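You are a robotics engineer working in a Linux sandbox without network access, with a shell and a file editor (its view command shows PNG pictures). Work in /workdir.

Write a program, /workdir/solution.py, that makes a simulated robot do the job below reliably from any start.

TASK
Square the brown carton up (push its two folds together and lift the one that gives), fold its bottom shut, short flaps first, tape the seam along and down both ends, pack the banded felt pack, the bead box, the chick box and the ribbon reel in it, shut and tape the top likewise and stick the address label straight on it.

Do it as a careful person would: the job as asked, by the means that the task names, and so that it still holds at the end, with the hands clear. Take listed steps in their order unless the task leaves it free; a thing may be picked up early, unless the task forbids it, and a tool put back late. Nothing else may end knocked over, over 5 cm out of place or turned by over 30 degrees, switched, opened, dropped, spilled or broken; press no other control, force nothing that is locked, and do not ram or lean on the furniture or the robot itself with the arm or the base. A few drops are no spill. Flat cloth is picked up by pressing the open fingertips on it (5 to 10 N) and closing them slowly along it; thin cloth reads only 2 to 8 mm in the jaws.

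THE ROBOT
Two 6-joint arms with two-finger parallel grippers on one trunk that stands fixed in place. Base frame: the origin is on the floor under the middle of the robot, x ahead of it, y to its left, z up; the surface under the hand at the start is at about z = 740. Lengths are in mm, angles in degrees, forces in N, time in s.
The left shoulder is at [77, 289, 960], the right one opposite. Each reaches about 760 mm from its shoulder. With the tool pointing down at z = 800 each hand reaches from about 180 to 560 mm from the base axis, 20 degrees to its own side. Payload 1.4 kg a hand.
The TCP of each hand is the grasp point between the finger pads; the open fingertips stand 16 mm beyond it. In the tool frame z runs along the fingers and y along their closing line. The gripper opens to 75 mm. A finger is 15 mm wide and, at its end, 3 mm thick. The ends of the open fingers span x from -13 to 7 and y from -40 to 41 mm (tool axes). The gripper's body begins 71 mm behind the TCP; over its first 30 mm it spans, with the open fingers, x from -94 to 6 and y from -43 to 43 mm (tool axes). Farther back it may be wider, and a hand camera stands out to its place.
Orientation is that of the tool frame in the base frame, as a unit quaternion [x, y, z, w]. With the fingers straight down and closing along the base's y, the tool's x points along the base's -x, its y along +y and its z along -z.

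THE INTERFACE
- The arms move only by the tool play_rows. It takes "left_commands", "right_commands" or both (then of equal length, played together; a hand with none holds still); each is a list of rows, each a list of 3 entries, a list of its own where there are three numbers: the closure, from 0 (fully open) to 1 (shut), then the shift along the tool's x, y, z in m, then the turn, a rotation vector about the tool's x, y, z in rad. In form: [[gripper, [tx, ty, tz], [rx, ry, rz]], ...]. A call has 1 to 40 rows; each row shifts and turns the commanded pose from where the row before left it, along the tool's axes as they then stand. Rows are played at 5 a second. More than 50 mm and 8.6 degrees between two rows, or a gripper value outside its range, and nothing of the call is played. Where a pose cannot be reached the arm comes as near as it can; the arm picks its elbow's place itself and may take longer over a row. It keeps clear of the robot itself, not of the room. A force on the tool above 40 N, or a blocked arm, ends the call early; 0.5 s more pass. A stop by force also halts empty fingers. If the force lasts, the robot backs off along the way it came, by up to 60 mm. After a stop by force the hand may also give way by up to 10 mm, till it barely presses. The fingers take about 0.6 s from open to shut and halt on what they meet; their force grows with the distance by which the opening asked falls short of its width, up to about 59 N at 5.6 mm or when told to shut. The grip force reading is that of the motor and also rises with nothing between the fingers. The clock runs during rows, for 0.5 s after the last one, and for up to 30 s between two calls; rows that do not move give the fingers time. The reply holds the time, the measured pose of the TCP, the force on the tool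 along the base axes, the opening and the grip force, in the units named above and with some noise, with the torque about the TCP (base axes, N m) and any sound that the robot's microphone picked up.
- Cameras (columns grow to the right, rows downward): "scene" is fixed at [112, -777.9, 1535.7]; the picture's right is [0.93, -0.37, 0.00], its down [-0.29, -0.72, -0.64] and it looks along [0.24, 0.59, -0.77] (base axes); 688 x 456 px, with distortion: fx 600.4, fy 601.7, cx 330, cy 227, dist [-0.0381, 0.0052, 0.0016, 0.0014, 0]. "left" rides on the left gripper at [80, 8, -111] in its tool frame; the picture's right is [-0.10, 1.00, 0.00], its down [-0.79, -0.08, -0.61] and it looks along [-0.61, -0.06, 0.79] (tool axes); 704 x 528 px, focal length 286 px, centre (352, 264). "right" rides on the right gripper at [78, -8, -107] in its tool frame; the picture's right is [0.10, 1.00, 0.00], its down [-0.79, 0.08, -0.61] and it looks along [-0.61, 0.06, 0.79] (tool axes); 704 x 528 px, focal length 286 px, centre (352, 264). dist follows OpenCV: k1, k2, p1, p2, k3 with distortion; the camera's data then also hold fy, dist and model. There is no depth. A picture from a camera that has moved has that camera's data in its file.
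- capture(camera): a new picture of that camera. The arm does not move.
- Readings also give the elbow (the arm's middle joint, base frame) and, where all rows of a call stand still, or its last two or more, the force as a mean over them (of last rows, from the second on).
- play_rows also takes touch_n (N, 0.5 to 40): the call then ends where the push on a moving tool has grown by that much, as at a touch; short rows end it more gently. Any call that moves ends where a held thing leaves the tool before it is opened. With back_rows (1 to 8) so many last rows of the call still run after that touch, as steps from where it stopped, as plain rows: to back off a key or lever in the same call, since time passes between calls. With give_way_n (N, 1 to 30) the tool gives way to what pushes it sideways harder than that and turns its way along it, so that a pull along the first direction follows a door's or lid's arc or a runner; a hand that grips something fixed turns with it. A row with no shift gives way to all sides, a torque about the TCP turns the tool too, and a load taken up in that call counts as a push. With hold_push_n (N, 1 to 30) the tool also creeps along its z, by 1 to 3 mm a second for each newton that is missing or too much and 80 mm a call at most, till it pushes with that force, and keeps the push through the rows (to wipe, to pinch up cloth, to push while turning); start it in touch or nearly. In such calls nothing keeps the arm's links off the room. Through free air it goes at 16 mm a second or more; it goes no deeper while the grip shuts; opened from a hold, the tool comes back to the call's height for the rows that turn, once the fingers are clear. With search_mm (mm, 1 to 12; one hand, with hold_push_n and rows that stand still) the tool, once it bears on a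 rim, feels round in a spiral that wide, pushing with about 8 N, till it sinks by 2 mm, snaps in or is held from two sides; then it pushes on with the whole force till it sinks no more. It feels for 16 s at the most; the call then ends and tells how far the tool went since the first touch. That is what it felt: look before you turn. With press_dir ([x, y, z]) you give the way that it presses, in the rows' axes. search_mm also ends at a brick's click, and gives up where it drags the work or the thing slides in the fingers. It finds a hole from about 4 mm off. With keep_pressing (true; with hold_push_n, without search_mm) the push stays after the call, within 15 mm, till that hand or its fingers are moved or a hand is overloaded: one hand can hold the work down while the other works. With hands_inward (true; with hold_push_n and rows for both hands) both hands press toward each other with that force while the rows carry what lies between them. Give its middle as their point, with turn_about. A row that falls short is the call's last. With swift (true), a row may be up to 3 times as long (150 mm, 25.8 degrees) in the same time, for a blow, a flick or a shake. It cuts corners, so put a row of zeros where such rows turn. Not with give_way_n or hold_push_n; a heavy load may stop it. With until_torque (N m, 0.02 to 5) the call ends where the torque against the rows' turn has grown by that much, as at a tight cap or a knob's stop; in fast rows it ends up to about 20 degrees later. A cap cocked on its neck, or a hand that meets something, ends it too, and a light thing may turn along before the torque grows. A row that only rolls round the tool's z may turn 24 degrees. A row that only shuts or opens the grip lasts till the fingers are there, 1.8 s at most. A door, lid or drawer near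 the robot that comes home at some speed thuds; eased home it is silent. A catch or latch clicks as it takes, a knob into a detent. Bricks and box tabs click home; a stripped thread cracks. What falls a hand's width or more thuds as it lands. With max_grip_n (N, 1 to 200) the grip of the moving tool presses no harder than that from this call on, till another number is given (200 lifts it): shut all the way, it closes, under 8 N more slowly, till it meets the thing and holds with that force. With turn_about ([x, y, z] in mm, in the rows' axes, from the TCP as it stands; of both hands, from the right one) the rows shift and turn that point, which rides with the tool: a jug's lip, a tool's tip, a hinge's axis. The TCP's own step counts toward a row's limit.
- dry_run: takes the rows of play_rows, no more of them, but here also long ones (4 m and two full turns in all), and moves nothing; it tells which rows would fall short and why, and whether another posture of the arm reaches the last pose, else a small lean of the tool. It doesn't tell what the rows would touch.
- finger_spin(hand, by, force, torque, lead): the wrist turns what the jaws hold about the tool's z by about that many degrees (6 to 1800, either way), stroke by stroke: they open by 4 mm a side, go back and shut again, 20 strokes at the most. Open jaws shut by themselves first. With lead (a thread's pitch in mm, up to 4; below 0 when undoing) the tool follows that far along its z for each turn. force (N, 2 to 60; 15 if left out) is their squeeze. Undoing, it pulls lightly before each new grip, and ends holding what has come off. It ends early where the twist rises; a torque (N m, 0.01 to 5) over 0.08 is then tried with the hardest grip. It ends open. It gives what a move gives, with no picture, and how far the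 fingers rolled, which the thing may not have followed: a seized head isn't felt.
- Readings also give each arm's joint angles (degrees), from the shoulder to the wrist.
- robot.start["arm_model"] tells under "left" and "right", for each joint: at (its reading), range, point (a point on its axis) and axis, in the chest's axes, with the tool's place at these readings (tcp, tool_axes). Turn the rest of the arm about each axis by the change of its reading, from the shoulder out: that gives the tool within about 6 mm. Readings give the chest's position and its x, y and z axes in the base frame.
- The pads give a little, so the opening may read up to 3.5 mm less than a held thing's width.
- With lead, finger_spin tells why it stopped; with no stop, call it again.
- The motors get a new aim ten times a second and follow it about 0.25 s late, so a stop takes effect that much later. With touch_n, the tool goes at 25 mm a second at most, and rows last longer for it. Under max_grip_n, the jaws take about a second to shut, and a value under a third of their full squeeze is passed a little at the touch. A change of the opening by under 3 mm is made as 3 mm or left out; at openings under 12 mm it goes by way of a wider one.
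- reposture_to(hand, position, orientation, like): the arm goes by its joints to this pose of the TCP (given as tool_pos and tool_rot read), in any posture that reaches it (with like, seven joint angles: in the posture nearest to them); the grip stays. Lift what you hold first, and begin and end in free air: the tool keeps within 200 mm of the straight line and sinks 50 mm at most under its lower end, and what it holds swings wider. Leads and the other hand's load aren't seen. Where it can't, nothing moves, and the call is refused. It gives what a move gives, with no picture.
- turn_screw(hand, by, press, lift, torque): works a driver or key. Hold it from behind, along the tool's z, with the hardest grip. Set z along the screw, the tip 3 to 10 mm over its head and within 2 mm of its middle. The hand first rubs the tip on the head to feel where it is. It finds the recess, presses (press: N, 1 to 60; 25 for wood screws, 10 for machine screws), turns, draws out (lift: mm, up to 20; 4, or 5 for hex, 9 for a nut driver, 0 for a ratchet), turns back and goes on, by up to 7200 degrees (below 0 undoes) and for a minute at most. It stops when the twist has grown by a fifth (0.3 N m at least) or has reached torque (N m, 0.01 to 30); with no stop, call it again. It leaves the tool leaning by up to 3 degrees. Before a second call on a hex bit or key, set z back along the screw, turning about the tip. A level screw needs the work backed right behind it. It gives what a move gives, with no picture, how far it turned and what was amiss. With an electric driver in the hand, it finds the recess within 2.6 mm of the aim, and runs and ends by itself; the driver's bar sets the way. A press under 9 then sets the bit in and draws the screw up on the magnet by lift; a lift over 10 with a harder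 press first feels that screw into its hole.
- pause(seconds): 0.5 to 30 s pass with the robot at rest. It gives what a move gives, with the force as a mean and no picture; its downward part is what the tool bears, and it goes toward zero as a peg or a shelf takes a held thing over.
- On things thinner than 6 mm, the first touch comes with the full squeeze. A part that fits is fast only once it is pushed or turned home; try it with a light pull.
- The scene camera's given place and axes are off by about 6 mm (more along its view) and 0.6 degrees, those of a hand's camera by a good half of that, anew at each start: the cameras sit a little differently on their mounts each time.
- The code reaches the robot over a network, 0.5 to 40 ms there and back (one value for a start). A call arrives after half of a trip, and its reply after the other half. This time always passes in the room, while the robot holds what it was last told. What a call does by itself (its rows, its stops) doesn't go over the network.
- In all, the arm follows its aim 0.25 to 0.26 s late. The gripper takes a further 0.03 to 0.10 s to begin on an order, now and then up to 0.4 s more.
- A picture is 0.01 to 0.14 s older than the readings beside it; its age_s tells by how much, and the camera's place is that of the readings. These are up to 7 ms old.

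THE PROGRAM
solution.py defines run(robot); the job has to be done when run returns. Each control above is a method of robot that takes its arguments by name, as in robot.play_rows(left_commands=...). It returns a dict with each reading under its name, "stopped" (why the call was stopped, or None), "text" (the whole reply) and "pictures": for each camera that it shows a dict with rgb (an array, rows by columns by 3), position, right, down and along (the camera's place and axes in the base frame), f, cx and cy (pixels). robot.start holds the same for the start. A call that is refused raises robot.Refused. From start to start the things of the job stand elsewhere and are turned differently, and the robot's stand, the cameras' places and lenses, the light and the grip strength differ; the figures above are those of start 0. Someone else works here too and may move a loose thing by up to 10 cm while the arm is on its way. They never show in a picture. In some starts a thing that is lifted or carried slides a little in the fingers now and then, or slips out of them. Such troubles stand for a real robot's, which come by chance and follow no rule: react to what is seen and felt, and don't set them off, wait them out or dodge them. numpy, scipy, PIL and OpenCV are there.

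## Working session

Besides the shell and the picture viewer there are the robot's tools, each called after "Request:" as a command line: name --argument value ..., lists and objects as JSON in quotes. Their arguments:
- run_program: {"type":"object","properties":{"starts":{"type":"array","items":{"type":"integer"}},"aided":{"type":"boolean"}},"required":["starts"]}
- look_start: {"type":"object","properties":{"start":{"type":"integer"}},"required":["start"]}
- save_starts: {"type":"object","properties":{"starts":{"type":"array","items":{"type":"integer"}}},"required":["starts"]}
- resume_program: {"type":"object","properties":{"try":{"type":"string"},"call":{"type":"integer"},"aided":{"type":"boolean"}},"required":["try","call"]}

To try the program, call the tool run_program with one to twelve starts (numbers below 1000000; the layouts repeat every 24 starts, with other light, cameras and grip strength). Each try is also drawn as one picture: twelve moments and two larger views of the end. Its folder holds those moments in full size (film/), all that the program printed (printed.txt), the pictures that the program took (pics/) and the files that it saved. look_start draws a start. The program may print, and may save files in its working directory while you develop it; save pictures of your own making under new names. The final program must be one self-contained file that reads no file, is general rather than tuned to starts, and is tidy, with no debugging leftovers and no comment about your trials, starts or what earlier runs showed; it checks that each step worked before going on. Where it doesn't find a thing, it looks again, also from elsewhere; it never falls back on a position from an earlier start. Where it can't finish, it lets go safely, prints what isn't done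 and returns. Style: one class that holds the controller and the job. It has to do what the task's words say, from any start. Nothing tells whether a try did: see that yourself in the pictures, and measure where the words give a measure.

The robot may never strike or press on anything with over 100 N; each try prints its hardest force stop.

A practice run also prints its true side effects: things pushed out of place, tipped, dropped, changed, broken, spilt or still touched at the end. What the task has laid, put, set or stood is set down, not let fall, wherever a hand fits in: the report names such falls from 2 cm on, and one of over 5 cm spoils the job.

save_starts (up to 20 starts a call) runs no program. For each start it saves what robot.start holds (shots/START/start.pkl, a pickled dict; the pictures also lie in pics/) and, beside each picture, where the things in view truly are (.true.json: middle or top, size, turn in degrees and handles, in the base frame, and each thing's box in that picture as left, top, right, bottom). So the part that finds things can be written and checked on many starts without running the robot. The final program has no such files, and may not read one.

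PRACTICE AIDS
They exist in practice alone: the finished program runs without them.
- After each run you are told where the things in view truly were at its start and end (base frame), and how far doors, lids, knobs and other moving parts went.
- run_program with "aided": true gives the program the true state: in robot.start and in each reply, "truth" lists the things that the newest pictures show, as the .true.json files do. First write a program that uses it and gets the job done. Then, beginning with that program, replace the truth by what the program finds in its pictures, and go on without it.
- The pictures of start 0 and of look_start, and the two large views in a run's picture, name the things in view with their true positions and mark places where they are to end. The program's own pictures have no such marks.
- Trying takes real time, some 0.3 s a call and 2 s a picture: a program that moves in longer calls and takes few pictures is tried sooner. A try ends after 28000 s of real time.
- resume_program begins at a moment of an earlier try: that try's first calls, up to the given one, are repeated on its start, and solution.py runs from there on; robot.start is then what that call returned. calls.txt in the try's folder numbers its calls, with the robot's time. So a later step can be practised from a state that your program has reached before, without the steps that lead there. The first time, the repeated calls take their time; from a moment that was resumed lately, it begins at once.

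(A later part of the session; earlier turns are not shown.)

```bash
cd /workdir; cat > /tmp/s3.py <<'E'
import sys; sys.path.insert(0,'/workdir')
from x3 import *
g=Dev(None,None,at=1); g.blocks['back']=(A(860,-250,885),np.eye(3),A(190,330,145))
steps=[(2,0,0,14,0),(2,18,1,0,0),(13,14,1,0,0),(30,6,0,0,0),(60,4,0,0,0),(80,4,0,0,0),(105,4,0,0,60)]
print('squaring margin L/R, stand gap, arms gap | stand-up cost L/R')
for yaw in(-105,-90,-75):
  for x in(330,370,410,450,490):
    row=[]
    for y in(-80,-130,-180,-230):
        flat=on_table((x,y,yaw)); W=g.squaring(flat,steps,dict.fromkeys(SIDE,0))
        gap=min(g.clearance(h,W[h]['q'],g.surroundings('table'),10).min() for h in SIDE)
        ag=g.arms_gap('left',W['left']['q'],W['right']['q'],10,10).min()
        b=lying(flat[0][:2]+60*flat[1][:2,0],yaw+180); c=[g.plan_stand(h,b,standing((415,-110),140,127),(FLAP,FLAP),OUTSIDE) for h in SIDE]
        row.append('%3.0f/%3.0f %3.0f %3.0f|%s'%(margin(W['left']['aims']).min(),margin(W['right']['aims']).min(),gap,ag,'/'.join('%3.0f'%w['cost'] if w else '---' for w in c)))
    print(yaw,x,'   '.join(row))
E
time python3 /tmp/s3.py
```

```text
squaring margin L/R, stand gap, arms gap | stand-up cost L/R
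-105 330  36/ 24   0 220| 38/---    39/ 25   9 220| 34/---    42/ 29  41 220| 33/---    29/ 27  41 220| 32/---
-105 370  35/ 31  40 220| 18/---    38/ 31  47 220| 16/---    29/ 35  61 220| 15/---     8/ 26  61 220| 14/---
-105 410  34/ 38  74 220| 17/---    24/ 39  77 220| 16/---     5/ 34  69 220| 15/---   -19/ 24  44 220| 15/ 60
-105 450  13/ 46  34 220| 17/---   -18/ 40  36 220| 15/---   -18/ 31  42 220| 15/ 58   -19/ 22  45 220| 15/ 58
-105 490 -18/ 45   9 220| 16/---   -18/ 37  -1 220| 15/---   -18/ 28  15 222| 15/ 53   -19/ 17  34 229| 15/ 55
-90 330  44/ 34  61 220| 45/---    49/ 30  61 220| 44/---    54/ 22  61 220| 44/---    50/ 13  61 220| 61/---
-90 370  44/ 35  92 220| 16/---    48/ 27  92 220| 15/ 69    52/ 19  92 220| 14/ 69    39/  9  92 220| 14/ 79
-90 410  43/ 31 116 220| 15/ 58    47/ 23 109 220| 14/ 59    39/ 14  98 220| 14/ 65    24/  3  83 220| 14/ 71
-90 450  41/ 25  83 220| 15/ 53    35/ 17  85 220| 14/ 56    22/  7  85 220| 14/ 59    -3/-18  50 220| 14/ 61
-90 490  26/ 17  42 220| 15/ 51    14/  8  44 220| 14/ 52   -19/-18  47 220| 14/ 54   -19/-18  47 220| 15/ 54
-75 330  27/ 22  24 220| 22/ 77    34/ 15  24 220| 31/ 86    39/  6  24 220|---/108    40/ -4  24 220|---/---
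-75 370  36/ 16  64 220| 14/ 63    41/  8  64 220| 13/ 71    45/ -2  64 220| 13/ 87    43/-18  53 220| 24/---
-75 410  46/  6  32 220| 13/ 59    49/ -3  34 220| 13/ 63    48/-21  42 220| 13/ 68    44/-24  54 220| 18/136
-75 450  53/-18   2 220| 13/ 53    54/-18  17 220| 13/ 55    45/-20  35 220| 13/ 58    31/-23  55 220| 18/ 66
-75 490  50/-18  -1 220| 13/ 49    42/-18  12 220| 13/ 51    30/-19  21 220| 14/ 53    13/-22  39 220| 24/ 56
real	0m3.611s
user	0m3.685s
sys	0m0.080s
```

```bash
cd /workdir; python3 - <<'E'
from ed import *
# ---- squaring
sub(40,'''    def open_up(self, flat, slide):
        """Push the folds together, lift the right one past the square and slide the carton to where it has room."""
        ways = self.squaring(flat, [(2, 0, 0, 14, 0)] * 3, dict.fromkeys(SIDE, vec(55, 20, -11)))
        self.arrive(ways)
        self.follow(ways, [1, 2], mm=6)
''','''    def open_up(self):
        """Push the folds together, lift the right one past the square and slide the carton to where it has room."""
        ways = self.approach("flat carton", lambda: self.squaring(
            on_table(self.places["flat carton"]), [(2, 0, 0, 14, 0)] * 3, dict.fromkeys(SIDE, vec(55, 20, -11))))
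        flat = on_table(self.places["flat carton"])
        self.follow(ways, [1, 2], mm=6)
''','share * slide','share * SLIDE','flat[0] + slide *','flat[0] + SLIDE *')
open('/workdir/src/40_square.py','a').write('''
    def square(self):
        flat = self.open_up()
        self.overbend(flat)
        self.expect(lying(flat[0][:2], self.places["flat carton"][2] + 180), OPEN, OPEN)
        self.locate("carton")
''')
# ---- turning
cut(50,'    def stand_up(self','    def plan_lay(','''    def stand_up(self, goal, ends, size):
        """Stand the lying carton up; its poses go with the size, which tells whether it lies lengthwise or crosswise."""
        twist = turn(Z, -90 * (size is CROSSWISE))
        ways = self.approach("carton", lambda: self.best_hand(
            lambda hand: self.plan_stand(hand, (self.box[0], self.box[1] @ twist), goal, ends, size)))
        (hand, way), = ways.items()
        last = len(way["q"]) - 1
        self.follow(ways, [1, 2])
        if not 0.8 < self.jaws(hand, 0) < 8:
            raise Trouble("the fingers missed the flap")
        self.holding[hand] = True
        self.follow(ways, range(3, last), mm=12, deg=4)
        self.holding[hand] = False
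        self.jaws(hand, 30)
        self.follow(ways, [last], mm=12)
        self.expect(upright(goal[0], goal[1] @ twist.T), OPEN, self.bends[1:5])
        self.locate("carton")

''')
cut(50,'    def lay_down(self',None,'''    def lay_down(self):
        """Both hands give the standing carton a quarter turn on to its right end."""

        def planner():
            start, choices = (self.box[0], self.box[1] @ turn(Z, -90)), []
            for ahead, azimuth in ((30, 80), (60, 70), (60, 80), (0, 85)):
                goal = lying(start[0][:2] + vec(ahead, 0), azimuth, CROSSWISE)
                for driver in SIDE:
                    with suppress(Trouble):
                        choices.append({hand: {**way, "goal": goal} for hand, way in self.plan_lay(start, goal, driver).items()})
            return min(choices, key=lambda ways: sum(way["cost"] for way in ways.values()), default={"left": None})

        ways = self.approach("carton", planner)
        self.follow(ways, range(1, len(ways["left"]["q"])), mm=10, deg=3.5)
        centre, axes = ways["left"]["goal"]
        self.expect((centre, axes @ turn(Z, 90)), SHUT, OPEN)
        self.locate("carton")
''')
# ---- folding
cut(60,'    def fold_short(',None,'''    def approach_flaps(self, what, knots, opening, touching=True):
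        """Bring both hands to the start of ways whose knots a function gives for each of them."""
        return self.approach("carton", lambda: self.plan_both(what, {
            hand: dict(knots=knots(hand), point=TIP, opening=opening, touching=touching) for hand in SIDE}))

    def see_flaps(self, upper):
        self.expect(self.box, upper, self.bends[5:], self.bends[0])
        self.locate("carton")

    def fold_short(self):
        """Both hands hook the short flaps and draw them in against each other, so that the carton stays put.

        A skew carton is pushed near its sharp corners, which squares it as the flaps go in.
        """
        steps = ((-12, 0, 45), (-12, 0, 0), (0, 1, 0), (12, 2, 0), (28, 4, 0), (45, 4.5, 0), (62, 4.5, 0),
                 (80, 4.5, 0), (94, 4.5, 0), (70, 1, 0), (42, 0, 0), (38, 0, 30))

        def knots(hand):
            blocks = self.surroundings("carton") + open_carton(self.box, {"far": -3, "near": -3})
            return [hook_knot(self.box, hand, deg, 55, force, blocks, 30, 0.9 * self.bends[0], rise) for deg, force, rise in steps]

        ways = self.approach_flaps("fold the short flaps", knots, 30)
        self.track(ways, range(1, 9), gain=0.5, most=9)
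        self.call("pause", seconds=2)
        self.follow(ways, range(9, len(steps)), mm=15)
        self.see_flaps((48, 48, 0, 0))

    def crease_short(self):
        """Each hand pinches a short flap far down toward its wall, so that it stays level when it springs back."""
        wide, narrow = 54, 26
        steps = ((16, -52, 0), (16, -25, 0.5), (16, 0, 3), (16, 14, 4.5), (16, 26, 4.5), (narrow / 2 - CARD / 2, 40, 4.5))

        def knots(hand):
            blocks = self.surroundings("carton") + open_carton(self.box, {"far": 0, "near": 0})[2:]
            return [pinch_knot(self.box, hand, *step, blocks) for step in steps]

        ways = self.approach_flaps("crease the short flaps", knots, wide, touching=False)
        trim = self.track(ways, range(1, 5))
        trim = self.track(ways, [5, 5], trim, opening=narrow)
        self.call("pause", seconds=22)
        self.track(ways, [4], trim, opening=wide)
        self.follow(ways, [2, 1, 0], mm=15)
        self.see_flaps((90, 90, 0, 0))

    def fold_long(self):
        """Both hands push the long flaps down together and hold them till they have taken a set."""
        steps = ((-22, 58, 0), (-6, 58, 0), (5, 58, 2), (13, 59, 4), (21, 60, 5), (30, 61, 5), (40, 61, 5),
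                 (50, 60, 5), (62, 57, 5), (75, 54, 5.5), (88, 50, 6), (62, 57, 0), (35, 61, 0), (10, 70, 0))

        def knots(hand):
            return [fold_knot(self.box, {"left": "far", "right": "near"}[hand], deg, radius, force, self.surroundings("carton")
                              + open_carton(self.box, dict(zip(FLAPS, (90, 90, max(deg, 0), max(deg, 0)))))) for deg, radius, force in steps]

        ways = self.approach_flaps("fold the long flaps", knots, 0)
        self.track(ways, range(1, 11))
        self.call("pause", seconds=15)
        self.follow(ways, range(11, len(steps)), mm=15)
        self.see_flaps((90, 90, 47, 47))
''')
# ---- gun
cut(25,'def swung(','def rolling(','''def swung(place, deg):
    """The place of the lying gun after a turn about its roll."""
    return vec(*place[:2] + ((turn(Z, place[2]) - turn(Z, place[2] + deg)) @ ROLL)[:2], place[2] + deg)


def lying_gun(place):
    return vec(*place[:2], TABLE + GUN_HEIGHT), turn(Z, place[2])


''')
sub(28,'gun_blocks((origin + GUN_HEIGHT * Z, axes))','gun_blocks(lying_gun(place))')
cut(70,'    def gun_grip(','    def take_gun(','''    def gun_grip(self, place, grip, heights):
        """Joint angles of the right arm for a grip on the lying gun, at these heights above it."""
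        (origin, axes), (point, tool) = lying_gun(place), grip
        return self.solve("right", origin + apply(axes, point) + times(heights, Z), axes @ tool)

    def grasp_gun(self, grip):
        way = self.approach("gun", lambda: {"right": dict(q=self.gun_grip(self.places["gun"], grip, [70, 0]), opening=48)})["right"]
        self.settle("right", way["q"][1])
        if not 17 < self.jaws("right", 0) < 27:
            self.release_gun(self.places["gun"], grip)
            raise Trouble("the fingers missed the tape gun's handle")
        self.forget("gun")

    def release_gun(self, place, grip):
        self.let_go("right", 48)
        self.play({"right": self.gun_grip(place, grip, [30, 70]) + self.sag["right"]}, mm=20)
        self.note("gun", place)

    def swing_gun(self, azimuth):
        """Turn the lying gun about its roll; tells where it lay."""
        self.grasp_gun(TURNING_GRIP)
        start = self.places["gun"]
        places = [swung(start, deg) for deg in np.linspace(0, azimuth - start[2], 6)]
        way = [self.gun_grip(place, TURNING_GRIP, height) for place, height in zip(places, (4, 6, 6, 6, 6, 0))]
        self.play({"right": way + self.sag["right"]}, mm=12, deg=4)
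        self.release_gun(places[-1], TURNING_GRIP)
        return start

    def handy_azimuth(self):
        """The gun's heading that lets the hand take it with the camera toward the nose, as taping needs."""
        turns = np.arange(-20, 91, 5)
        room = [min(margin(self.gun_grip(swung(self.places["gun"], deg), grip, [height, 0])).min()
                    for grip, height in ((TAPING_GRIP, 90), (TURNING_GRIP, 70))) for deg in turns]
        return self.places["gun"][2] + turns[np.argmax(np.minimum(room, 18) - np.abs(turns) / 50)]

''')
sub(70,'''    def take_gun(self, gun):
        self.grasp_gun(gun, TAPING_GRIP)
''','''    def take_gun(self):
        self.grasp_gun(TAPING_GRIP)
        gun = lying_gun(self.places["gun"])
''','self.gun_grip(gun, TAPING_GRIP, [40, 90])','self.gun_grip(self.places["gun"], TAPING_GRIP, [40, 90])',
'''    def lay_gun(self, gun):
        origin, axes = gun
''','''    def lay_gun(self):
        origin, axes = lying_gun(self.places["gun"])
''','self.release_gun(gun, TAPING_GRIP)','self.release_gun(self.places["gun"], TAPING_GRIP)')
cut(70,'    def hold_flaps(','    def hold_top(','''    def new_lane(self):
        centre, axes = self.box
        return dict(box=(centre, axes * vec(-1, -1, 1)), force=0 * Z, shift=0 * Z, heard=[])

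    def hold_flaps(self):
        """The left hand's open fingertips shut both long flaps and hold the carton down."""

        def planner():
            blocks = self.surroundings("carton") + [whole_carton(self.box, (FLAP, 0))]
            knots = [hold_knot(self.box, *step, blocks) for step in ((75, 0), (45, 0), (25, 6), (10, 11), (0, 16))]
            beside = self.roller_angles(self.new_lane(), -98, HALF_HEIGHT + CARD / 2 + ROLLER, -5)
            return {"left": self.plan("left", knots, TIP, 60, beside, rigid=True, touching=True)}

        self.track(self.approach("carton", planner), range(1, 5), gain=0.5, most=20)
        self.expect(self.box, SHUT, self.bends[5:])

''')
sub(70,'''    def tape(self, box):''','''    def tape(self):''','''        centre, axes = box
        lane = dict(box=(centre, axes * vec(-1, -1, 1)), force=0 * Z, shift=0 * Z, heard=[])
        wall, top''','''        self.hold_flaps()
        (centre, axes), lane = self.box, self.new_lane()
        wall, top''','''        self.hold_flaps(box, self.roller_angles(lane, -98, top, -5))
''','','self.hold_top(box, [','self.hold_top([','''    def hold_top(self, box, beside):''','''    def hold_top(self, beside):''','''        centre, axes = box
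        blocks = self.surroundings("carton") + [whole_carton(box, (FLAP, 0))]
        tools''','''        centre, axes = self.box
        blocks = self.surroundings("carton") + [whole_carton(self.box, (FLAP, 0))]
        tools''')
sub(20,'FLAPS = {','OPEN, SHUT = (0, 0, 0, 0), (90, 90, 90, 90)\nSLIDE, WORK_AZIMUTH = 65.0, 140.0\nFLAPS = {')
# ---- goods
cut(80,'    def plan_pick(','        tilt, roll, spin','''    def plan_pick(self, hand, name, place, lean):
        """A way down to a thing, which the jaws take across its width; the hand leans by so much at the most."""
        centre, axes, half = bulk(name, place)[name]
''')
sub(80,'self.plan_pick(hand, name, self.blocks[name], lean)','self.plan_pick(hand, name, self.places[name], lean)')
cut(80,'    def set_down(','    def plan_stow(','''    def plan_set(self, hand, name, grip, place):
        """A way on which a held thing comes down on the table."""
        (point, held), (centre, axes, half) = grip, bulk(name, place)[name]
        knots = [dict(place=centre + height * Z, axes=axes @ turn(Z, vec(0, 180)) @ held.T, blocks=self.surroundings("table"))
                 for height in (70, 20, 0)]
        return self.plan(hand, knots, point, 2 * half[1] + 14, self.angles(OTHER[hand]), rigid=True)

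    def move_thing(self, name, places):
        """Take a thing to the first of some places that the hand can reach."""
        hand, = self.best_hand(lambda hand: self.plan_pick(hand, name, self.places[name], MOST_LEAN))
        grip = self.pick(hand, name, MOST_LEAN)
        for place in chain(places, [self.places[name]]):
            way = self.plan_set(hand, name, grip, place)
            if way:
                break
        else:
            raise Trouble(f"there is no room for the {name}")
        self.arrive({hand: {**way, "opening": 0}})
        self.follow({hand: way}, [1], mm=15)
        self.settle(hand, way["q"][2])
        self.let_go(hand, way["opening"])
        self.note(name, place)
        self.follow({hand: way}, [1, 0], mm=20)

''')
sub(80,'''{"left": self.plan_stow(self.box, name, grip)}''','''{"right": self.plan_stow(self.box, name, grip)}''','''self.let_go("left", 2 *''','''self.let_go("right", 2 *''',
'''        self.box, self.blocks["carton"] = goal, whole_carton(goal, (0, FLAP))
''','''        self.expect(goal, self.bends[1:5], self.bends[5:])
        self.locate("carton")

    def handovers(self, name):
        """Places beside the carton from which the right hand can take a thing upright."""
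        for y, x, azimuth in zip(*combinations((-40, -70, -10, 20), (400, 370, 430), (-20, -45, 5, 30, -70))):
            if self.ashore(bulk(name, (x, y, azimuth))[name]) > 10 and self.plan_pick("right", name, (x, y, azimuth), 0):
                yield vec(x, y, azimuth)

    def pack(self, name):
        if not self.plan_pick("right", name, self.places[name], 0):
            self.move_thing(name, self.handovers(name))
        self.stow(name, self.pick("right", name, 0))
''')
sub(27,'FLOOR = 7.0','FLOOR, MOST_LEAN = 7.0, 52')
sub(10,'from contextlib import suppress\n','from contextlib import suppress\nfrom itertools import chain\n','from scipy.optimize import least_squares\n','')
sub(28,'def bulk(','''def spots(block):
    """Points spread over a level block."""
    centre, axes, half = block
    x, y = combinations(np.linspace(-1, 1, 7), np.linspace(-1, 1, 5))
    return centre + times(x * half[0], axes[:, 0]) + times(y * half[1], axes[:, 1])


def patch(place, first, last, half_width):
    """A piece of the table and all above it, from first to last along the heading of a place."""
    origin, axes = on_table(place)
    return origin + axes[:, 0] * (first + last) / 2, axes, vec((last - first) / 2, half_width, 2000)


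def dragged(start, goal, share):
    """The place of the flat carton on its way to another, as it turns about its middle."""
    first, last = (place[:2] + HALF_WIDTH * heading(place[2])[:2] for place in (start, goal))
    azimuth = start[2] + share * (goal[2] - start[2])
    return vec(*first + share * (last - first) - HALF_WIDTH * heading(azimuth)[:2], azimuth)


def bulk(''')
sub(35,'spots = np.stack','grid = np.stack','block_gaps(spots, [foot','block_gaps(grid, [foot')
sub(30,'self.box = self.bends = self.inland = None','self.box = self.bends = self.inland = self.work = self.gun_azimuth = None')
E
cat > src/38_room.py <<'E'

    # ------------------------------------------------------------------ making room

    def ashore(self, block):
        """How far a level block stays from the table's edge; beyond it, zero."""
        cells = np.round((spots(block) - MAP[0, 0])[:, :2] / MAP_STEP).astype(int)
        return self.inland[tuple(np.clip(cells, 0, vec(*self.inland.shape).astype(int) - 1).T)].min()

    def gap(self, names, zones):
        """How far some things stay from some zones."""
        return min(block_gaps(spots(block), zones).min() for name in names for block in bulk(name, self.places[name]).values())

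    def work_zones(self, work):
        """Where the opened carton stands while it is shut, is turned over, and stands while it is packed."""
        return [patch((*work, WORK_AZIMUTH), -135, 135, 100), patch((*work, 0), -125, 115, 95), patch(PACKING, -125, 125, 95)]

    def flat_zones(self, goal):
        """Where the flat carton and the fingers go as it is drawn to a place, squared there and taken to be shut."""
        start, squared = self.places["flat carton"], vec(*goal[:2] + SLIDE * heading(goal[2])[:2], goal[2])
        return ([patch(dragged(start, goal, share), -110, 260, 124) for share in np.linspace(0.1, 1, 6)] + [patch(goal, -145, 290, 25)]
                + [patch(place, -115, 115, 120) for place in np.linspace(squared, (*self.work, WORK_AZIMUTH - 180), 4)[:3]])

    def choose_work(self):
        """The place at which both hands can shut the carton and at which it has the most room."""

        def dislike(work):
            zones = self.work_zones(work)
            return (np.linalg.norm((work - WORK) / vec(15, 30)) ** 2 + np.maximum(25 - self.gap(["feeder"], zones), 0) / 3
                    + (self.ashore(patch((*work, WORK_AZIMUTH), -100, 100, 65)) == 0) * (450 - work[0]) / 5
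                    + sum(self.gap([name], zones) < 0 for name in GOODS))

        self.work = min(WORK + np.column_stack(combinations((-10, 0, 10, 20), range(-45, 31, 15))), key=dislike)

    def awkwardness(self, goal):
        """How ill a place suits the squaring: for the arms' reach, the table's edge and the things that are in the way."""
        steps = [(2, 0, 0, 14, 0), (2, 18, 1, 0, 0), (30, 6, 0, 0, 0), (80, 4, 0, 0, 0), (105, 4, 0, 0, SLIDE)]
        ways, zones = self.squaring(on_table(goal), steps, dict.fromkeys(SIDE, 0)), self.flat_zones(goal)
        fixed = self.surroundings("table", "carton", *GOODS)
        shortfalls = [(16 - margin(way["aims"]).min()) / 5 for way in ways.values()]
        shortfalls += [(30 - self.clearance(hand, way["q"], fixed, way["opening"]).min()) / 10 for hand, way in ways.items()]
        shortfalls += [(15 - self.gap(["feeder", "gun"], zones)) / 6, (15 - self.gap(["feeder"], [patch(goal, SLIDE - 195, 0, 124)])) / 6,
                       (370 - goal[0]) / 15, 3 * (self.ashore(patch(goal, -125, 270, 70)) == 0)]
        return (np.maximum(shortfalls, 0) ** 2).sum()

    def squaring_place(self):
        """The flat carton's own place if that will do, else the best one near it."""
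        place = self.places["flat carton"]
        if self.awkwardness(place) < 2:
            return place
        return min(np.column_stack(combinations(range(370, 451, 20), range(-215, -89, 25), (-96, -90))),
                   key=lambda goal: self.awkwardness(goal) + np.linalg.norm(goal - place) / 100 + np.linalg.norm(goal - FLAT_PLACE) / 50
                   + 0.7 * sum(self.gap([name], self.flat_zones(goal)) < 10 for name in GOODS))

    def free_places(self, name, zones):
        """Places for a thing that lie clear of the zones and of the other things, the roomiest and handiest first."""
        half, others = GOODS[name], [footprint(block) for block in self.surroundings("table", name)]
        x, y, azimuth = combinations(np.arange(200, 620, 15), np.arange(-20, 380, 15), range(-90, 90, 30))
        points = np.column_stack([x, y, 0 * x + TABLE])[:, None] + spots((0 * Z, np.eye(3), half)) @ np.swapaxes(turn(Z, azimuth), 1, 2)
        room, reach = block_gaps(points, others).min(1), np.hypot(x - 60, y - 300)
        dislike = np.maximum(55 - room, 0) / 8 + np.maximum(np.abs(reach - 340) - 70, 0) / 30 + np.hypot(*(self.places[name][:2, None] - [x, y])) / 200
        for index in np.argsort(np.where((room > 20) & (block_gaps(points, zones).min(1) > 20), dislike, np.inf))[:600]:
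            place = vec(x[index], y[index], azimuth[index])
            if self.ashore(bulk(name, place)[name]) > 14:
                yield place

    def tidy(self, zones):
        for name in sorted(GOODS, key=lambda name: self.places[name][1]):
            if self.gap([name], zones) < 8:
                self.move_thing(name, self.free_places(name, zones))

    def plan_drag(self, goal):
        """Ways on which both hands press on the flat carton, far apart, and draw it toward a place."""
        start = self.places["flat carton"]
        most = 45 / max(abs(goal[2] - start[2]), 45)
        steps = ((0, 50, 0), (0, 4, 0), (0, 0, 7), (0.33, 0, 7), (0.67, 0, 7), (1, 0, 7), (1, 4, 0), (1, 50, 0))
        poses = [on_table(dragged(start, goal, share * most)) for share, _, _ in steps]
        tools, blocks, choices = ATTITUDES[ATTITUDES[:, 2, 2] < -cos(30)], self.surroundings("carton", "table"), []
        for arm in DRAG_ARMS:
            arm = arm * np.sign((poses[3][1] @ arm)[1])
            with suppress(Trouble):
                choices.append(self.plan_both("draw the carton", {hand: dict(point=TIP, opening=0, touching=True, knots=[
                    press_knot(origin + axes @ (vec(HALF_WIDTH, 0, 7 + height) + SIDE[hand] * arm), Z, force, blocks, tools)
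                    for (origin, axes), (_, height, force) in zip(poses, steps)]) for hand in SIDE}))
                choices[-1]["left"]["cost"] += (200 - np.linalg.norm(arm)) / 4
        return min(choices, key=lambda ways: sum(way["cost"] for way in ways.values()), default={"left": None})

    def make_room(self):
        """Move the goods that are in the way, and draw the flat carton to where the hands can square it."""
        self.choose_work()
        for _ in range(6):
            goal = self.squaring_place()
            self.tidy(self.work_zones(self.work) + self.flat_zones(goal))
            start = self.places["flat carton"]
            if goal is start:
                return
            self.follow(self.approach("flat carton", lambda: self.plan_drag(goal)), range(1, 8))
            self.note("flat carton", dragged(start, goal, 45 / max(abs(goal[2] - start[2]), 45)))
            self.locate("flat carton")
        raise Trouble("the flat carton doesn't come to where it has room")
E
cat > src/90_job.py <<'E'

    # ------------------------------------------------------------------ the job

    def look_round(self):
        """Find all things; what stands behind them is kept clear of as a whole."""
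        self.blocks.update(things=(vec(500, 0, TABLE + 40), np.eye(3), vec(450, 900, 45)),
                           back=(vec(800, -250, 885), np.eye(3), vec(190, 330, 145)))
        missing = [name for name, score in self.survey(self.tour()).items() if score < FAIR_MATCH]
        if missing:
            raise Trouble(f"the {missing[0]} can't be found")
        self.forget("things")
        farthest = max(spots(block)[:, 0].max() for name, place in self.places.items() if name != "gun" for block in bulk(name, place).values())
        self.blocks["back"] = vec(farthest + 15 + 200, -100, 885), np.eye(3), vec(200, 500, 145)

    def ready_gun(self):
        self.gun_azimuth = self.swing_gun(self.handy_azimuth())[2]

    def return_gun(self):
        self.swing_gun(self.gun_azimuth)

    def seal(self):
        self.take_gun()
        self.tape()
        self.lay_gun()
        self.see_flaps((90, 90, 80, 80))

    def steps(self):
        shut = [self.fold_short, self.crease_short, self.fold_long, self.seal]
        return ([self.look_round, self.ready_gun, self.make_room, self.square,
                 lambda: self.stand_up(standing(self.work, WORK_AZIMUTH, HALF_HEIGHT + FLAP + 3), (FLAP, FLAP), OUTSIDE)] + shut
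                + [self.lay_down, lambda: self.stand_up(standing(PACKING[:2], PACKING[2] - 90, HALF_HEIGHT + 5), (FLAP, 2), CROSSWISE)]
                + [lambda name=name: self.pack(name) for name in STOWAGE]
                + [lambda: self.shift((vec(*self.work, self.box[0][2]), turn(Z, WORK_AZIMUTH - 180)))] + shut + [self.return_gun])
E
python3 - <<'E'
from ed import *
sub(20,'SLIDE, WORK_AZIMUTH = 65.0, 140.0','''SLIDE, FLAT_PLACE, WORK, WORK_AZIMUTH, PACKING = 65.0, vec(400, -130, -90), vec(410, -110), 140.0, vec(410, -265, 170)
DRAG_ARMS = [vec(x, y, 0) for x, y in ((160, 0), (155, 95), (155, -95), (85, 100), (85, -100))]''')
open('/workdir/dev.py','a').write('''
def truth_places(k):
    "places of a layout from the survey fits or the true files"
    import json
    f=glob.glob('/workdir/st/lay%d.pk'%k)
    if f: return pickle.load(open(f[0],'rb'))
    f=glob.glob('/workdir/runs/08[34]_start%d/fit.pk'%k)
    if f: E,R,_,inl=pickle.load(open(f[0],'rb')); return E,R,inl
class Blind(Dev):
    "mock with known places"
    def __init__(s,k): super().__init__(None,None,at=k%24); s.k=k; s.verbose=False
    def survey(s,V):
        E,R,s.inland=truth_places(s.k); s.calibration=dict(E); s.error=dict(E)
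        for n,p in R.items(): s.note(n,p)
        return {}
def go(g,first=0,last=99):
    for i,f in list(enumerate(g.steps()))[first:last]:
        t=time.process_time(); f(); g.dirty=True; g.save(); g.say('== step',i,f.__name__,'cpu %.0f'%(time.process_time()-t))
''')
E
cat > /tmp/m1.py <<'E'
import sys; sys.path.insert(0,'/workdir')
from x3 import *
for k in map(int,sys.argv[1:]):
    g=Blind(k)
    try: go(g)
    except Exception: print(traceback.format_exc()[-700:])
E
time python3 /tmp/m1.py 1
```

```text
 38  52.6 == step 0 look_round cpu 1
 47  66.5 == step 1 ready_gun cpu 0
 53  83.5 == step 2 make_room cpu 5
 72 122.5 == step 3 square cpu 0
 82 152.5 == step 4 <lambda> cpu 1
 96 175.4 == step 5 fold_short cpu 4
109 201.0 == step 6 crease_short cpu 2
125 231.3 == step 7 fold_long cpu 2
182 341.0 == step 8 seal cpu 4
188 366.0 == step 9 lay_down cpu 4
198 397.8 == step 10 <lambda> cpu 2
230 447.8 == step 11 <lambda> cpu 2
262 490.8 == step 12 <lambda> cpu 1
294 534.6 == step 13 <lambda> cpu 2
326 578.6 == step 14 <lambda> cpu 2
336 596.6 == step 15 <lambda> cpu 1
350 617.7 == step 16 fold_short cpu 3
363 640.1 == step 17 crease_short cpu 1
379 664.8 == step 18 fold_long cpu 4
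  !! 420  {'right hand out of reach': (31, '[236 -196 937]', '[86 8 161 16 178 -27]')}
 "/workdir/dev.py", line 156, in go
    t=time.process_time(); f(); g.dirty=True; g.save(); g.say('== step',i,f.__name__,'cpu %.0f'%(time.process_time()-t))
                           ~^^
  File "/workdir/core.py", line 1755, in seal
    self.tape()
    ~~~~~~~~~^^
  File "/workdir/core.py", line 1592, in tape
    self.roll(lane, along, top, -52, -Z, push, feel=False)
    ~~~~~~~~~^^^^^^^^^^^^^^^^^^^^^^^^^^^^^^^^^^^^^^^^^^^^^
  File "/workdir/dev.py", line 107, in roll
    super().roll(lane,along,height,tilt,*a,**k)
    ~~~~~~~~~~~~^^^^^^^^^^^^^^^^^^^^^^^^^^^^^^^
  File "/workdir/core.py", line 1522, in roll
    raise Trouble("the tape gun was stopped")
dev.Trouble: the tape gun was stopped

real	0m42.996s
user	0m44.310s
sys	0m2.993s
```

```bash
cd /workdir; cat > /tmp/s4.py <<'E'
import sys; sys.path.insert(0,'/workdir')
from x3 import *
g=Dev(None,None,at=1)
point,ax=TAPING_GRIP; held=ax.T; g.gun_in_hand=(-held@point,held); g.load['right']=np.column_stack([g.gun_in_hand[0] + GUN_BALLS[:, :3] @ held.T, GUN_BALLS[:, 3]])
wall, top = OUTSIDE[0] + ROLLER, HALF_HEIGHT + CARD / 2 + ROLLER
P=[(-152,-5,-3,0*Z),(-wall,-5,-3,6*X),(-wall,43,-3,5*X),(-95,top,-3,-8*Z),(-25,top,-22,-8*Z),(35,top,-42,-8*Z),(90,top,-52,-8*Z),(118,top,-52,-Z),(wall,41,-52,-5*X),(wall,-1,-52,-5.5*X),(wall,-2,-37,-3*X),(wall,2,-12,-3*X),(wall+40,40,-40,0*Z)]
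def test(x,y,az,z,v=False):
    c=A(x,y,z); B=frame(Z,heading(az)); Q=np.array([g.gun_aim(c+B@A(a,0,h),B@rolling(t),B@f) for a,h,t,f in P]); Q0=np.array([g.gun_aim(c+B@A(a,0,h),B@rolling(t),weight=0) for a,h,t,f in P])
    m=np.minimum(margin(Q),margin(Q0)); gap=g.clearance('right',Q0,g.surroundings('table'),22)
    if v:
        for p,q,gg in zip(P,Q,gap): print(p[:3],f0(q),'%.0f'%gg)
    return '%3.0f(%2d j%d)%4.0f'%(m.min(),m.argmin(),1+np.minimum(Q-LOWEST,HIGHEST-Q)[m.argmin()].argmin(),gap.min())
for z in(790,867):
  for az in(132,140,148,156):
    for x in(395,415,435): print(z,az,x,'  '.join(test(x,y,az,z) for y in(-70,-110,-150)))
test(410,-110,140,790,True)
E
python3 /tmp/s4.py
```

```text
790 132 395  26( 9 j5)   8   26(11 j3)   8   20(11 j3)   8
790 132 415  29( 9 j5)  24   28(11 j3)  24   22(11 j3)  24
790 132 435  32( 9 j5)  41   30(11 j3)  41   24(11 j3)  41
790 140 395  27(11 j3)   1   21(11 j3)   1   14(10 j3)   1
790 140 415  29(11 j3)  12   23(10 j3)  12   15(10 j3)  12
790 140 435  29( 9 j4)  24   24(10 j3)  24   16(10 j3)  24
790 148 395  22(10 j3)  -1   14(10 j3)  -1    6( 9 j3)  -1
790 148 415  22(10 j3)  10   14(10 j3)  10    6( 9 j3)  10
790 148 435  22( 9 j4)  15   15( 9 j3)  15    6( 9 j3)  15
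790 156 395  13( 9 j3)   2    4( 9 j3)   2   -4( 9 j3)   2
790 156 415  13( 9 j3)  10    4( 9 j3)  10   -4( 9 j3)  10
790 156 435  13( 9 j3)  11    4( 9 j3)  11   -4( 9 j3)  11
867 132 395  26( 9 j5)  55   26( 9 j5)  55   26( 9 j5)  55
867 132 415  29( 9 j5)  65   29( 9 j5)  65   30( 9 j5)  65
867 132 435  32( 9 j5)  78   33( 9 j5)  78   33( 1 j5)  78
867 140 395  31( 9 j5)  53   31( 9 j5)  53   25( 9 j3)  53
867 140 415  35( 9 j5)  61   32( 1 j5)  61   25( 9 j3)  61
867 140 435  37( 1 j5)  73   32( 1 j5)  73   25( 9 j3)  73
867 148 395  31( 1 j5)  52   23( 9 j3)  52   16( 9 j3)  52
867 148 415  30( 1 j5)  60   23( 9 j3)  60   16( 9 j3)  60
867 148 435  30( 1 j5)  72   23( 9 j3)  72   16( 9 j3)  72
867 156 395  21( 9 j3)  53   15( 9 j3)  53   10( 9 j3)  53
867 156 415  21( 9 j3)  62   14( 9 j3)  62    9( 9 j3)  62
867 156 435  21( 9 j3)  74   15( 9 j3)  74    9( 9 j3)  74
(-152, -5, -3) [-4 18 114 -24 38 -23] 150
(np.float64(-125.5), -5, -3) [-0 15 121 -20 34 -14] 152
(np.float64(-125.5), 43, -3) [-0 9 114 -10 35 -15] 155
(-95, 61.75, -3) [1 5 118 -8 46 -21] 157
(-25, 61.75, -22) [26 -16 141 -13 72 -26] 151
(35, 61.75, -42) [60 -16 152 -28 109 -35] 118
(90, 61.75, -52) [80 -2 149 -42 130 -40] 65
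(118, 61.75, -52) [85 -1 144 -44 137 -44] 50
(np.float64(125.5), 41, -52) [85 5 146 -47 143 -49] 31
(np.float64(125.5), -1, -52) [85 15 149 -60 144 -50] 11
(np.float64(125.5), -2, -37) [75 -2 152 -49 129 -34] 39
(np.float64(125.5), 2, -12) [50 -17 151 -37 98 -16] 83
(np.float64(165.5), 40, -40) [86 -3 141 -37 135 -31] 33
```

```bash
cd /workdir; python3 - <<'E'
from ed import *
sub('/workdir/dev.py','''        super().roll(lane,along,height,tilt,*a,**k)
''','''        if isinstance(s.robot,Mock): lane['force']=0*Z; lane['shift']=0*Z
        super().roll(lane,along,height,tilt,*a,**k)
''')
sub(20,'vec(410, -110), 140.0','vec(420, -105), 140.0')
sub(38,'(-10, 0, 10, 20), range(-45, 31, 15)','(-10, 0, 10), range(-45, 31, 15)')
E
cat > /tmp/m1.py <<'E'
import sys; sys.path.insert(0,'/workdir')
from x3 import *
import dev
for k in map(int,sys.argv[1:]):
    g=Blind(k); L=[]; g.say=lambda *a:L.append(a); acts=[]
    def wrap(n,info):
        f=getattr(g,n)
        def w(*a): 
            r=f(*a); acts.append(info(*a)); return r
        setattr(g,n,w)
    wrap('move_thing',lambda n,p:n.split()[0]+f0(g.places[n])); wrap('note',lambda n,p:'flat'+f0(p) if n=='flat carton' else '')
    t=time.time()
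    try: go(g); r='OK'
    except Exception as e: r='FAIL after step %s: %s %s'%(L[-1][1] if L else None,e,[f.name for f in traceback.extract_tb(e.__traceback__)][2:7])
    print(k,r,'W',g.work,' '.join(a for a in acts if a),'t %.0f cpu %.0f'%(g.reading['t'],time.time()-t))
E
(python3 /tmp/m1.py 0 1 2 3 4 5 6 > /tmp/a.txt & python3 /tmp/m1.py 7 8 9 10 11 12 > /tmp/b.txt; wait; cat /tmp/a.txt /tmp/b.txt)
```

```text
0 FAIL after step 1: the flat carton doesn't come to where it has room ['make_room'] W [ 420. -105.] flat[300 -189 -86] chick[380 295 0] flat[370 -165 -90] flat[370 -165 -90] flat[370 -165 -90] flat[370 -165 -90] flat[370 -165 -90] flat[370 -165 -90] t 190 cpu 30
1 OK W [ 420. -105.] flat[446 -100 -90] flat[410 -90 -96] felt[400 -40 5] bead[400 -40 5] chick[400 -40 -20] ribbon[400 -40 -20] t 766 cpu 47
2 OK W [ 410. -105.] flat[370 -120 -75] chick[275 235 30] flat[370 -115 -96] felt[400 -40 -20] bead[400 -40 30] chick[400 -40 30] t 781 cpu 48
3 FAIL after step 1: the flat carton doesn't come to where it has room ['make_room'] W [ 420. -135.] flat[408 -252 -178] chick[320 70 -30] flat[403 -218 -133] flat[370 -215 -90] flat[370 -215 -90] flat[370 -215 -90] flat[370 -215 -90] flat[370 -215 -90] t 210 cpu 29
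4 OK W [ 420. -105.] flat[430 -145 -99] felt[400 -40 -20] chick[400 -40 -20] ribbon[400 -40 -20] t 739 cpu 44
5 OK W [ 430. -105.] flat[474 -164 -32] felt[395 250 60] flat[425 -121 -77] flat[410 -140 -96] felt[400 -40 5] bead[400 -40 -20] chick[400 -40 -20] t 808 cpu 48
6 OK W [ 420. -135.] flat[526 -141 -83] ribbon[305 25 60] chick[425 100 -30] flat[410 -165 -96] felt[400 -40 5] bead[400 -40 5] chick[400 -40 30] t 822 cpu 44
7 OK W [ 430. -120.] flat[375 -190 -67] ribbon[455 85 60] bead[335 70 -90] flat[370 -165 -96] felt[400 -40 5] chick[400 -40 -20] ribbon[400 -40 5] t 817 cpu 54
8 OK W [ 420. -120.] flat[382 -252 -116] ribbon[425 205 60] chick[410 85 -30] flat[390 -140 -96] felt[400 -40 30] ribbon[400 -40 30] t 811 cpu 49
9 OK W [ 420. -105.] flat[422 -136 -112] flat[370 -115 -96] felt[400 -40 30] chick[400 -40 30] ribbon[400 -40 5] t 793 cpu 52
10 FAIL after step 1: there is no room for the ribbon reel ['make_room', 'tidy', 'w', 'move_thing'] W [ 410. -150.] flat[372 -269 -97] bead[245 -20 60] chick[410 160 0] t 120 cpu 5
  !! 163  {'right hand out of reach': (7, '[537 -471 885]', '[-30 43 74 55 70 119]')}
11 FAIL after step 7: an arm was stopped on its way ['seal', 'take_gun', 'grasp_gun', 'approach', 'begin'] W [ 420. -105.] flat[439 -237 -5] bead[395 205 -30] ribbon[335 100 0] flat[411 -144 -50] flat[410 -140 -90] t 291 cpu 23
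12 FAIL after step 1: the flat carton doesn't come to where it has room ['make_room'] W [ 410. -150.] flat[443 -227 -99] bead[305 10 60] ribbon[470 190 -90] flat[370 -215 -96] flat[370 -215 -96] flat[370 -215 -96] flat[370 -215 -96] flat[370 -215 -96] flat[370 -215 -96] t 187 cpu 31
```

```bash
cd /workdir; python3 - <<'E'
from ed import *
cut(38,'    def squaring_place(','    def free_places(','''    def squaring_place(self):
        """The flat carton's own place if that will do, else the best one near it."""
        place = self.places["flat carton"]
        best = min(np.column_stack(combinations(range(350, 451, 20), range(-240, -89, 25), (-96, -90))),
                   key=lambda goal: self.awkwardness(goal) + np.linalg.norm(goal - place) / 100 + np.linalg.norm(goal - FLAT_PLACE) / 70
                   + 0.7 * sum(self.gap([name], self.flat_zones(goal)) < 10 for name in GOODS))
        return place if self.awkwardness(place) < self.awkwardness(best) + 2.5 else best

''')
E
cat > /tmp/m2.py <<'E'
import sys; sys.path.insert(0,'/workdir')
from maps import *
I=[]
for k in map(int,sys.argv[1:]):
    g=Blind(k); g.say=lambda *a:0; go(g,0,1); im=base(g.inland); P0=dict(g.places); r=''
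    try: go(g,1,3)
    except Exception as e: r=str(e)
    for n,p in P0.items():
        for b in bulk(n,p).values(): blk(im,b,(0,130,0))
    for n,p in g.places.items():
        for b in bulk(n,p).values(): blk(im,b,(200,0,0))
    if g.work is not None:
        for c,R,h in g.work_zones(g.work)+g.flat_zones(g.places['flat carton'])[-4:]: blk(im,(c,R,h*A(1,1,0)),(0,0,255))
    blk(im,g.blocks['back'],(0,200,200))
    cv2.putText(im,'%d %.1f %s'%(k,g.awkwardness(g.places['flat carton']),r[:25]),(3,170),0,.45,(0,255,255)); I.append(im); print(k,f0(g.places['flat carton']),f0(P0['gun']),f0(g.places['gun']),r)
sheet(I,3,scale=1.8)
E
time python3 /tmp/m2.py 0 3 10 11 12 7
```

```text
0 [350 -115 -90] [512 -606 6] [521 -577 21] 
3 [350 -165 -90] [510 -657 5] [518 -627 20] 
10 [372 -269 -97] [515 -693 8] [521 -673 18] there is no room for the ribbon reel
11 [410 -140 -90] [720 -501 8] [728 -461 28] 
12 [350 -240 -96] [545 -677 12] [550 -657 22] 
7 [370 -165 -96] [637 -552 3] [646 -472 43] 
real	0m50.321s
user	0m57.510s
sys	0m4.891s
```

View /workdir/v/o.png

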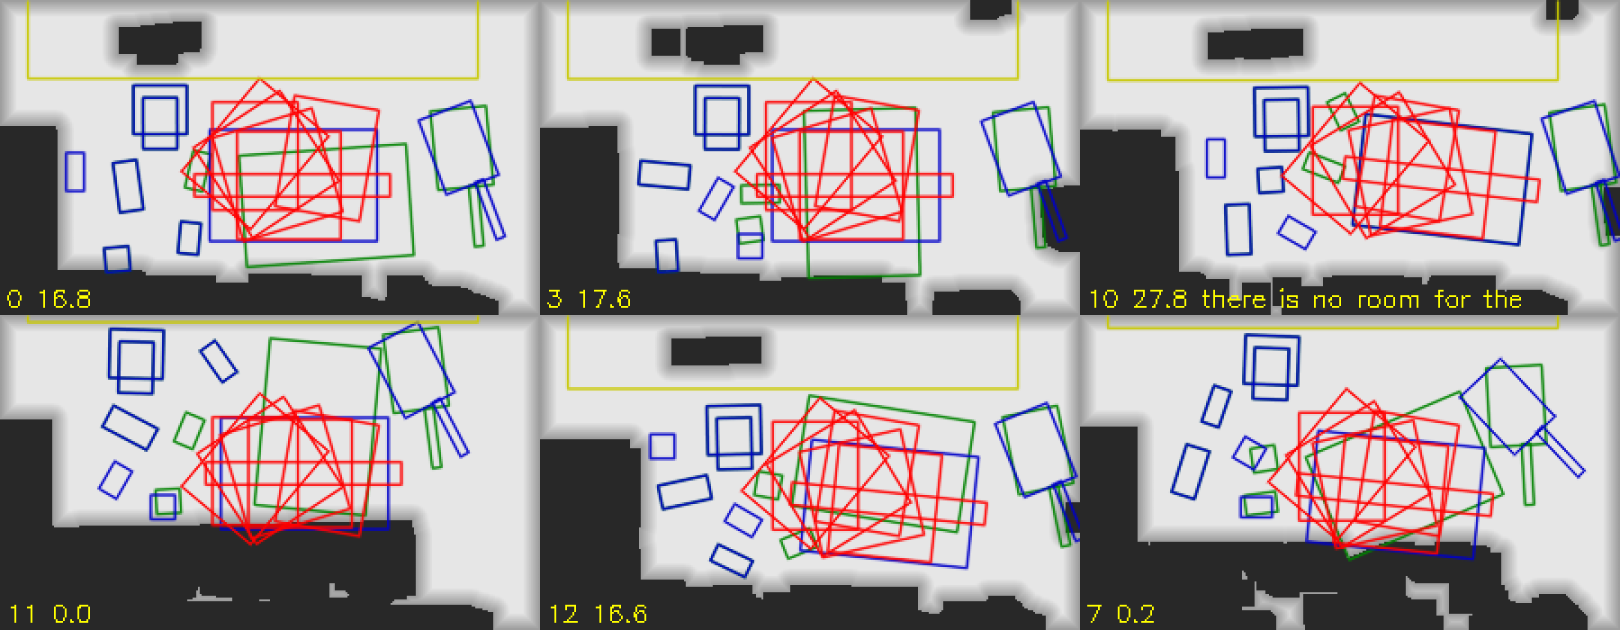

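```bash
cd /workdir; python3 - <<'E'
from ed import *
cut(90,'        farthest = ','    def seal(','''        self.blocks["back"] = vec(self.places["feeder"][0] + 300, -100, 885), np.eye(3), vec(200, 500, 145)

    def ready_gun(self):
        self.gun_home = self.slide_gun(self.handy_place)

    def return_gun(self):
        self.slide_gun(lambda: self.gun_home)

''')
sub(30,'self.gun_azimuth','self.gun_home')
cut(70,'    def swing_gun(','    def take_gun(','''    def slide_gun(self, choose):
        """Turn and slide the lying gun to the place that a function chooses; tells where it lay."""
        self.grasp_gun(TURNING_GRIP)
        start, goal = self.places["gun"], choose()
        way = [self.gun_grip(between(start, goal, share, ROLL), TURNING_GRIP, height)
               for share, height in zip(np.linspace(0, 1, 6), (4, 6, 6, 6, 6, 0))]
        self.play({"right": way + self.sag["right"]}, mm=12, deg=4)
        self.release_gun(goal, TURNING_GRIP)
        return start

    def handy_place(self):
        """A place near the gun's own at which the hand can take it with the camera toward the nose, as taping needs."""
        start = self.places["gun"]
        places = [start + step for step in np.column_stack(combinations((0, -40, -80), (0,), range(-20, 91, 5)))]
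        places = [place - np.pad(((turn(Z, place[2]) - turn(Z, start[2])) @ ROLL)[:2], (0, 1)) for place in places]

        def room(place):
            least = min(margin(self.gun_grip(place, grip, [height, 0])).min() for grip, height in ((TAPING_GRIP, 90), (TURNING_GRIP, 70)))
            return min(least, 18) - np.abs(place - start) @ vec(0.03, 0, 0.02)

        return max(places, key=room)

''')
cut(25,'def swung(','def lying_gun(','')
cut(25,'    return {"gun head"','            "gun handle"','''    return {"gun roll": (origin + axes @ ROLL, axes, vec(55, 53, GUN_HEIGHT)),
            "gun nose": (origin + axes @ vec(-72, 22, 0), axes, vec(86, 36, GUN_HEIGHT)),
''')
cut(28,'def dragged(','def bulk(','''def between(start, goal, share, pivot=HALF_WIDTH * X):
    """The place of a thing on its way to another, as it turns about a point of its own: the flat carton's middle."""
    first, last = (place[:2] + (turn(Z, place[2]) @ pivot)[:2] for place in (start, goal))
    azimuth = start[2] + share * (goal[2] - start[2])
    return vec(*first + share * (last - first) - (turn(Z, azimuth) @ pivot)[:2], azimuth)


''')
sub(38,'dragged(','between(')
sub(80,'''axes=axes @ turn(Z, vec(0, 180)) @ held.T''','''axes=axes @ turn(Z, spins(half)) @ held.T''','''range(0, 360, 15 if half[0] == half[1] else 180))''','spins(half))')
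open('/workdir/src/27_goods.py','a').write('''

def spins(half):
    """The turns after which a thing lies as before."""
    return np.arange(0, 360, 15 if half[0] == half[1] else 180)
''')
E
(python3 /tmp/m1.py 0 1 2 3 4 5 6 > /tmp/a.txt & python3 /tmp/m1.py 7 8 9 10 11 12 > /tmp/b.txt; wait; cat /tmp/a.txt /tmp/b.txt)
```

```text
0 OK W [ 420. -105.] flat[300 -189 -86] chick[455 265 -30] flat[350 -115 -90] felt[400 -40 -20] chick[400 -40 5] ribbon[400 -40 -20] t 773 cpu 46
1 OK W [ 420. -105.] flat[446 -100 -90] flat[370 -90 -96] felt[400 -40 5] bead[400 -40 5] chick[400 -40 -20] ribbon[400 -40 -20] t 762 cpu 46
2 OK W [ 410. -105.] flat[370 -120 -75] chick[275 235 30] flat[370 -115 -96] felt[400 -40 -20] bead[400 -40 30] chick[400 -40 30] t 778 cpu 48
3 OK W [ 420. -135.] flat[408 -252 -178] chick[320 70 -30] ribbon[215 -5 -90] flat[393 -192 -133] flat[350 -165 -90] felt[370 -40 -20] bead[370 -70 5] t 839 cpu 46
4 OK W [ 420. -105.] flat[430 -145 -99] flat[390 -115 -96] felt[400 -40 -20] chick[400 -40 -20] ribbon[400 -40 -20] t 762 cpu 44
5 OK W [ 430. -105.] flat[474 -164 -32] felt[395 250 60] flat[425 -103 -77] flat[410 -90 -96] felt[400 -40 5] bead[400 -40 -20] chick[400 -40 -20] t 811 cpu 47
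6 OK W [ 420. -135.] flat[526 -141 -83] ribbon[290 55 0] chick[425 100 -30] flat[410 -115 -96] felt[400 -40 5] bead[400 -40 5] chick[400 -40 30] t 823 cpu 41
7 OK W [ 430. -120.] flat[375 -190 -67] ribbon[455 85 60] bead[335 70 -90] flat[370 -140 -96] felt[400 -40 5] chick[400 -40 -20] ribbon[400 -40 -20] t 834 cpu 52
8 OK W [ 420. -120.] flat[382 -252 -116] ribbon[425 205 -30] chick[410 85 -30] flat[390 -140 -96] felt[400 -40 30] ribbon[400 -40 -20] t 805 cpu 47
9 OK W [ 420. -105.] flat[422 -136 -112] flat[370 -115 -96] felt[400 -40 30] chick[400 -40 30] ribbon[400 -40 -20] t 792 cpu 54
10 OK W [ 410. -150.] flat[372 -269 -97] bead[245 -20 60] chick[410 160 0] ribbon[362 38 4] flat[350 -215 -90] ribbon[362 38 4] chick[370 -40 -45] t 811 cpu 47
11 FAIL after step 12: the hands find no way to the chick box ['<lambda>', 'pack', 'pick', 'approach', 'begin'] W [ 420. -105.] flat[439 -237 -5] bead[395 205 -30] ribbon[335 100 -90] flat[410 -147 -50] flat[410 -90 -95] felt[400 -40 5] bead[400 -40 5] chick[659 -24 215] t 551 cpu 36
12 OK W [ 410. -150.] flat[443 -227 -99] bead[305 10 60] ribbon[470 190 0] flat[350 -240 -96] felt[370 -40 -45] ribbon[370 -40 -20] t 792 cpu 45
```

```bash
cd /workdir; python3 - <<'E'
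from ed import *
sub('/workdir/dev.py','''    keep=True
''','''    keep=True
    def survey(s,V):
        s.verbose=False; r=super().survey(V); s.verbose=True
        s.say('survey',' '.join('%s %.2f %s;'%(n.split()[0],r[n],f0(p)) for n,p in s.places.items()))
        k=int(os.getcwd().split('start')[1])%24
        if min(r.values())>.5 and not truth_places(k): pickle.dump((s.calibration,dict(s.places),s.inland),open('/workdir/st/lay%d.pk'%k,'wb'))
        return r
    def stow(s,name,grip):
        super().stow(name,grip)
        if not isinstance(s.robot,Mock): s.view('right'); s.show(); s.goods()
''','''        if s.verbose: s.say('   fit',model['colour'],len(views),'x%d'%len(shifts),'%.2f'%r[0],f0(r[1]))''','''        if s.verbose: s.say('   fit',model['colour'],len(views),'x%d'%len(shifts),'%.2f'%r[0],f0(r[1]),'d',f0((r[1]-model['guess'])[:3]))''')
E
cat > solution.py <<'E'
import sys; sys.path.insert(0,'/workdir')
from x3 import *
@guarded
def run(robot):
    g=Dev(robot,None,at=1) if robot else Blind(1)
    go(g)
E
./fk.sh 3
```

```text
382 645.3 == step 18 fold_long cpu 2
439 745.6 == step 19 seal cpu 3
448 761.7 == step 20 return_gun cpu 0
```

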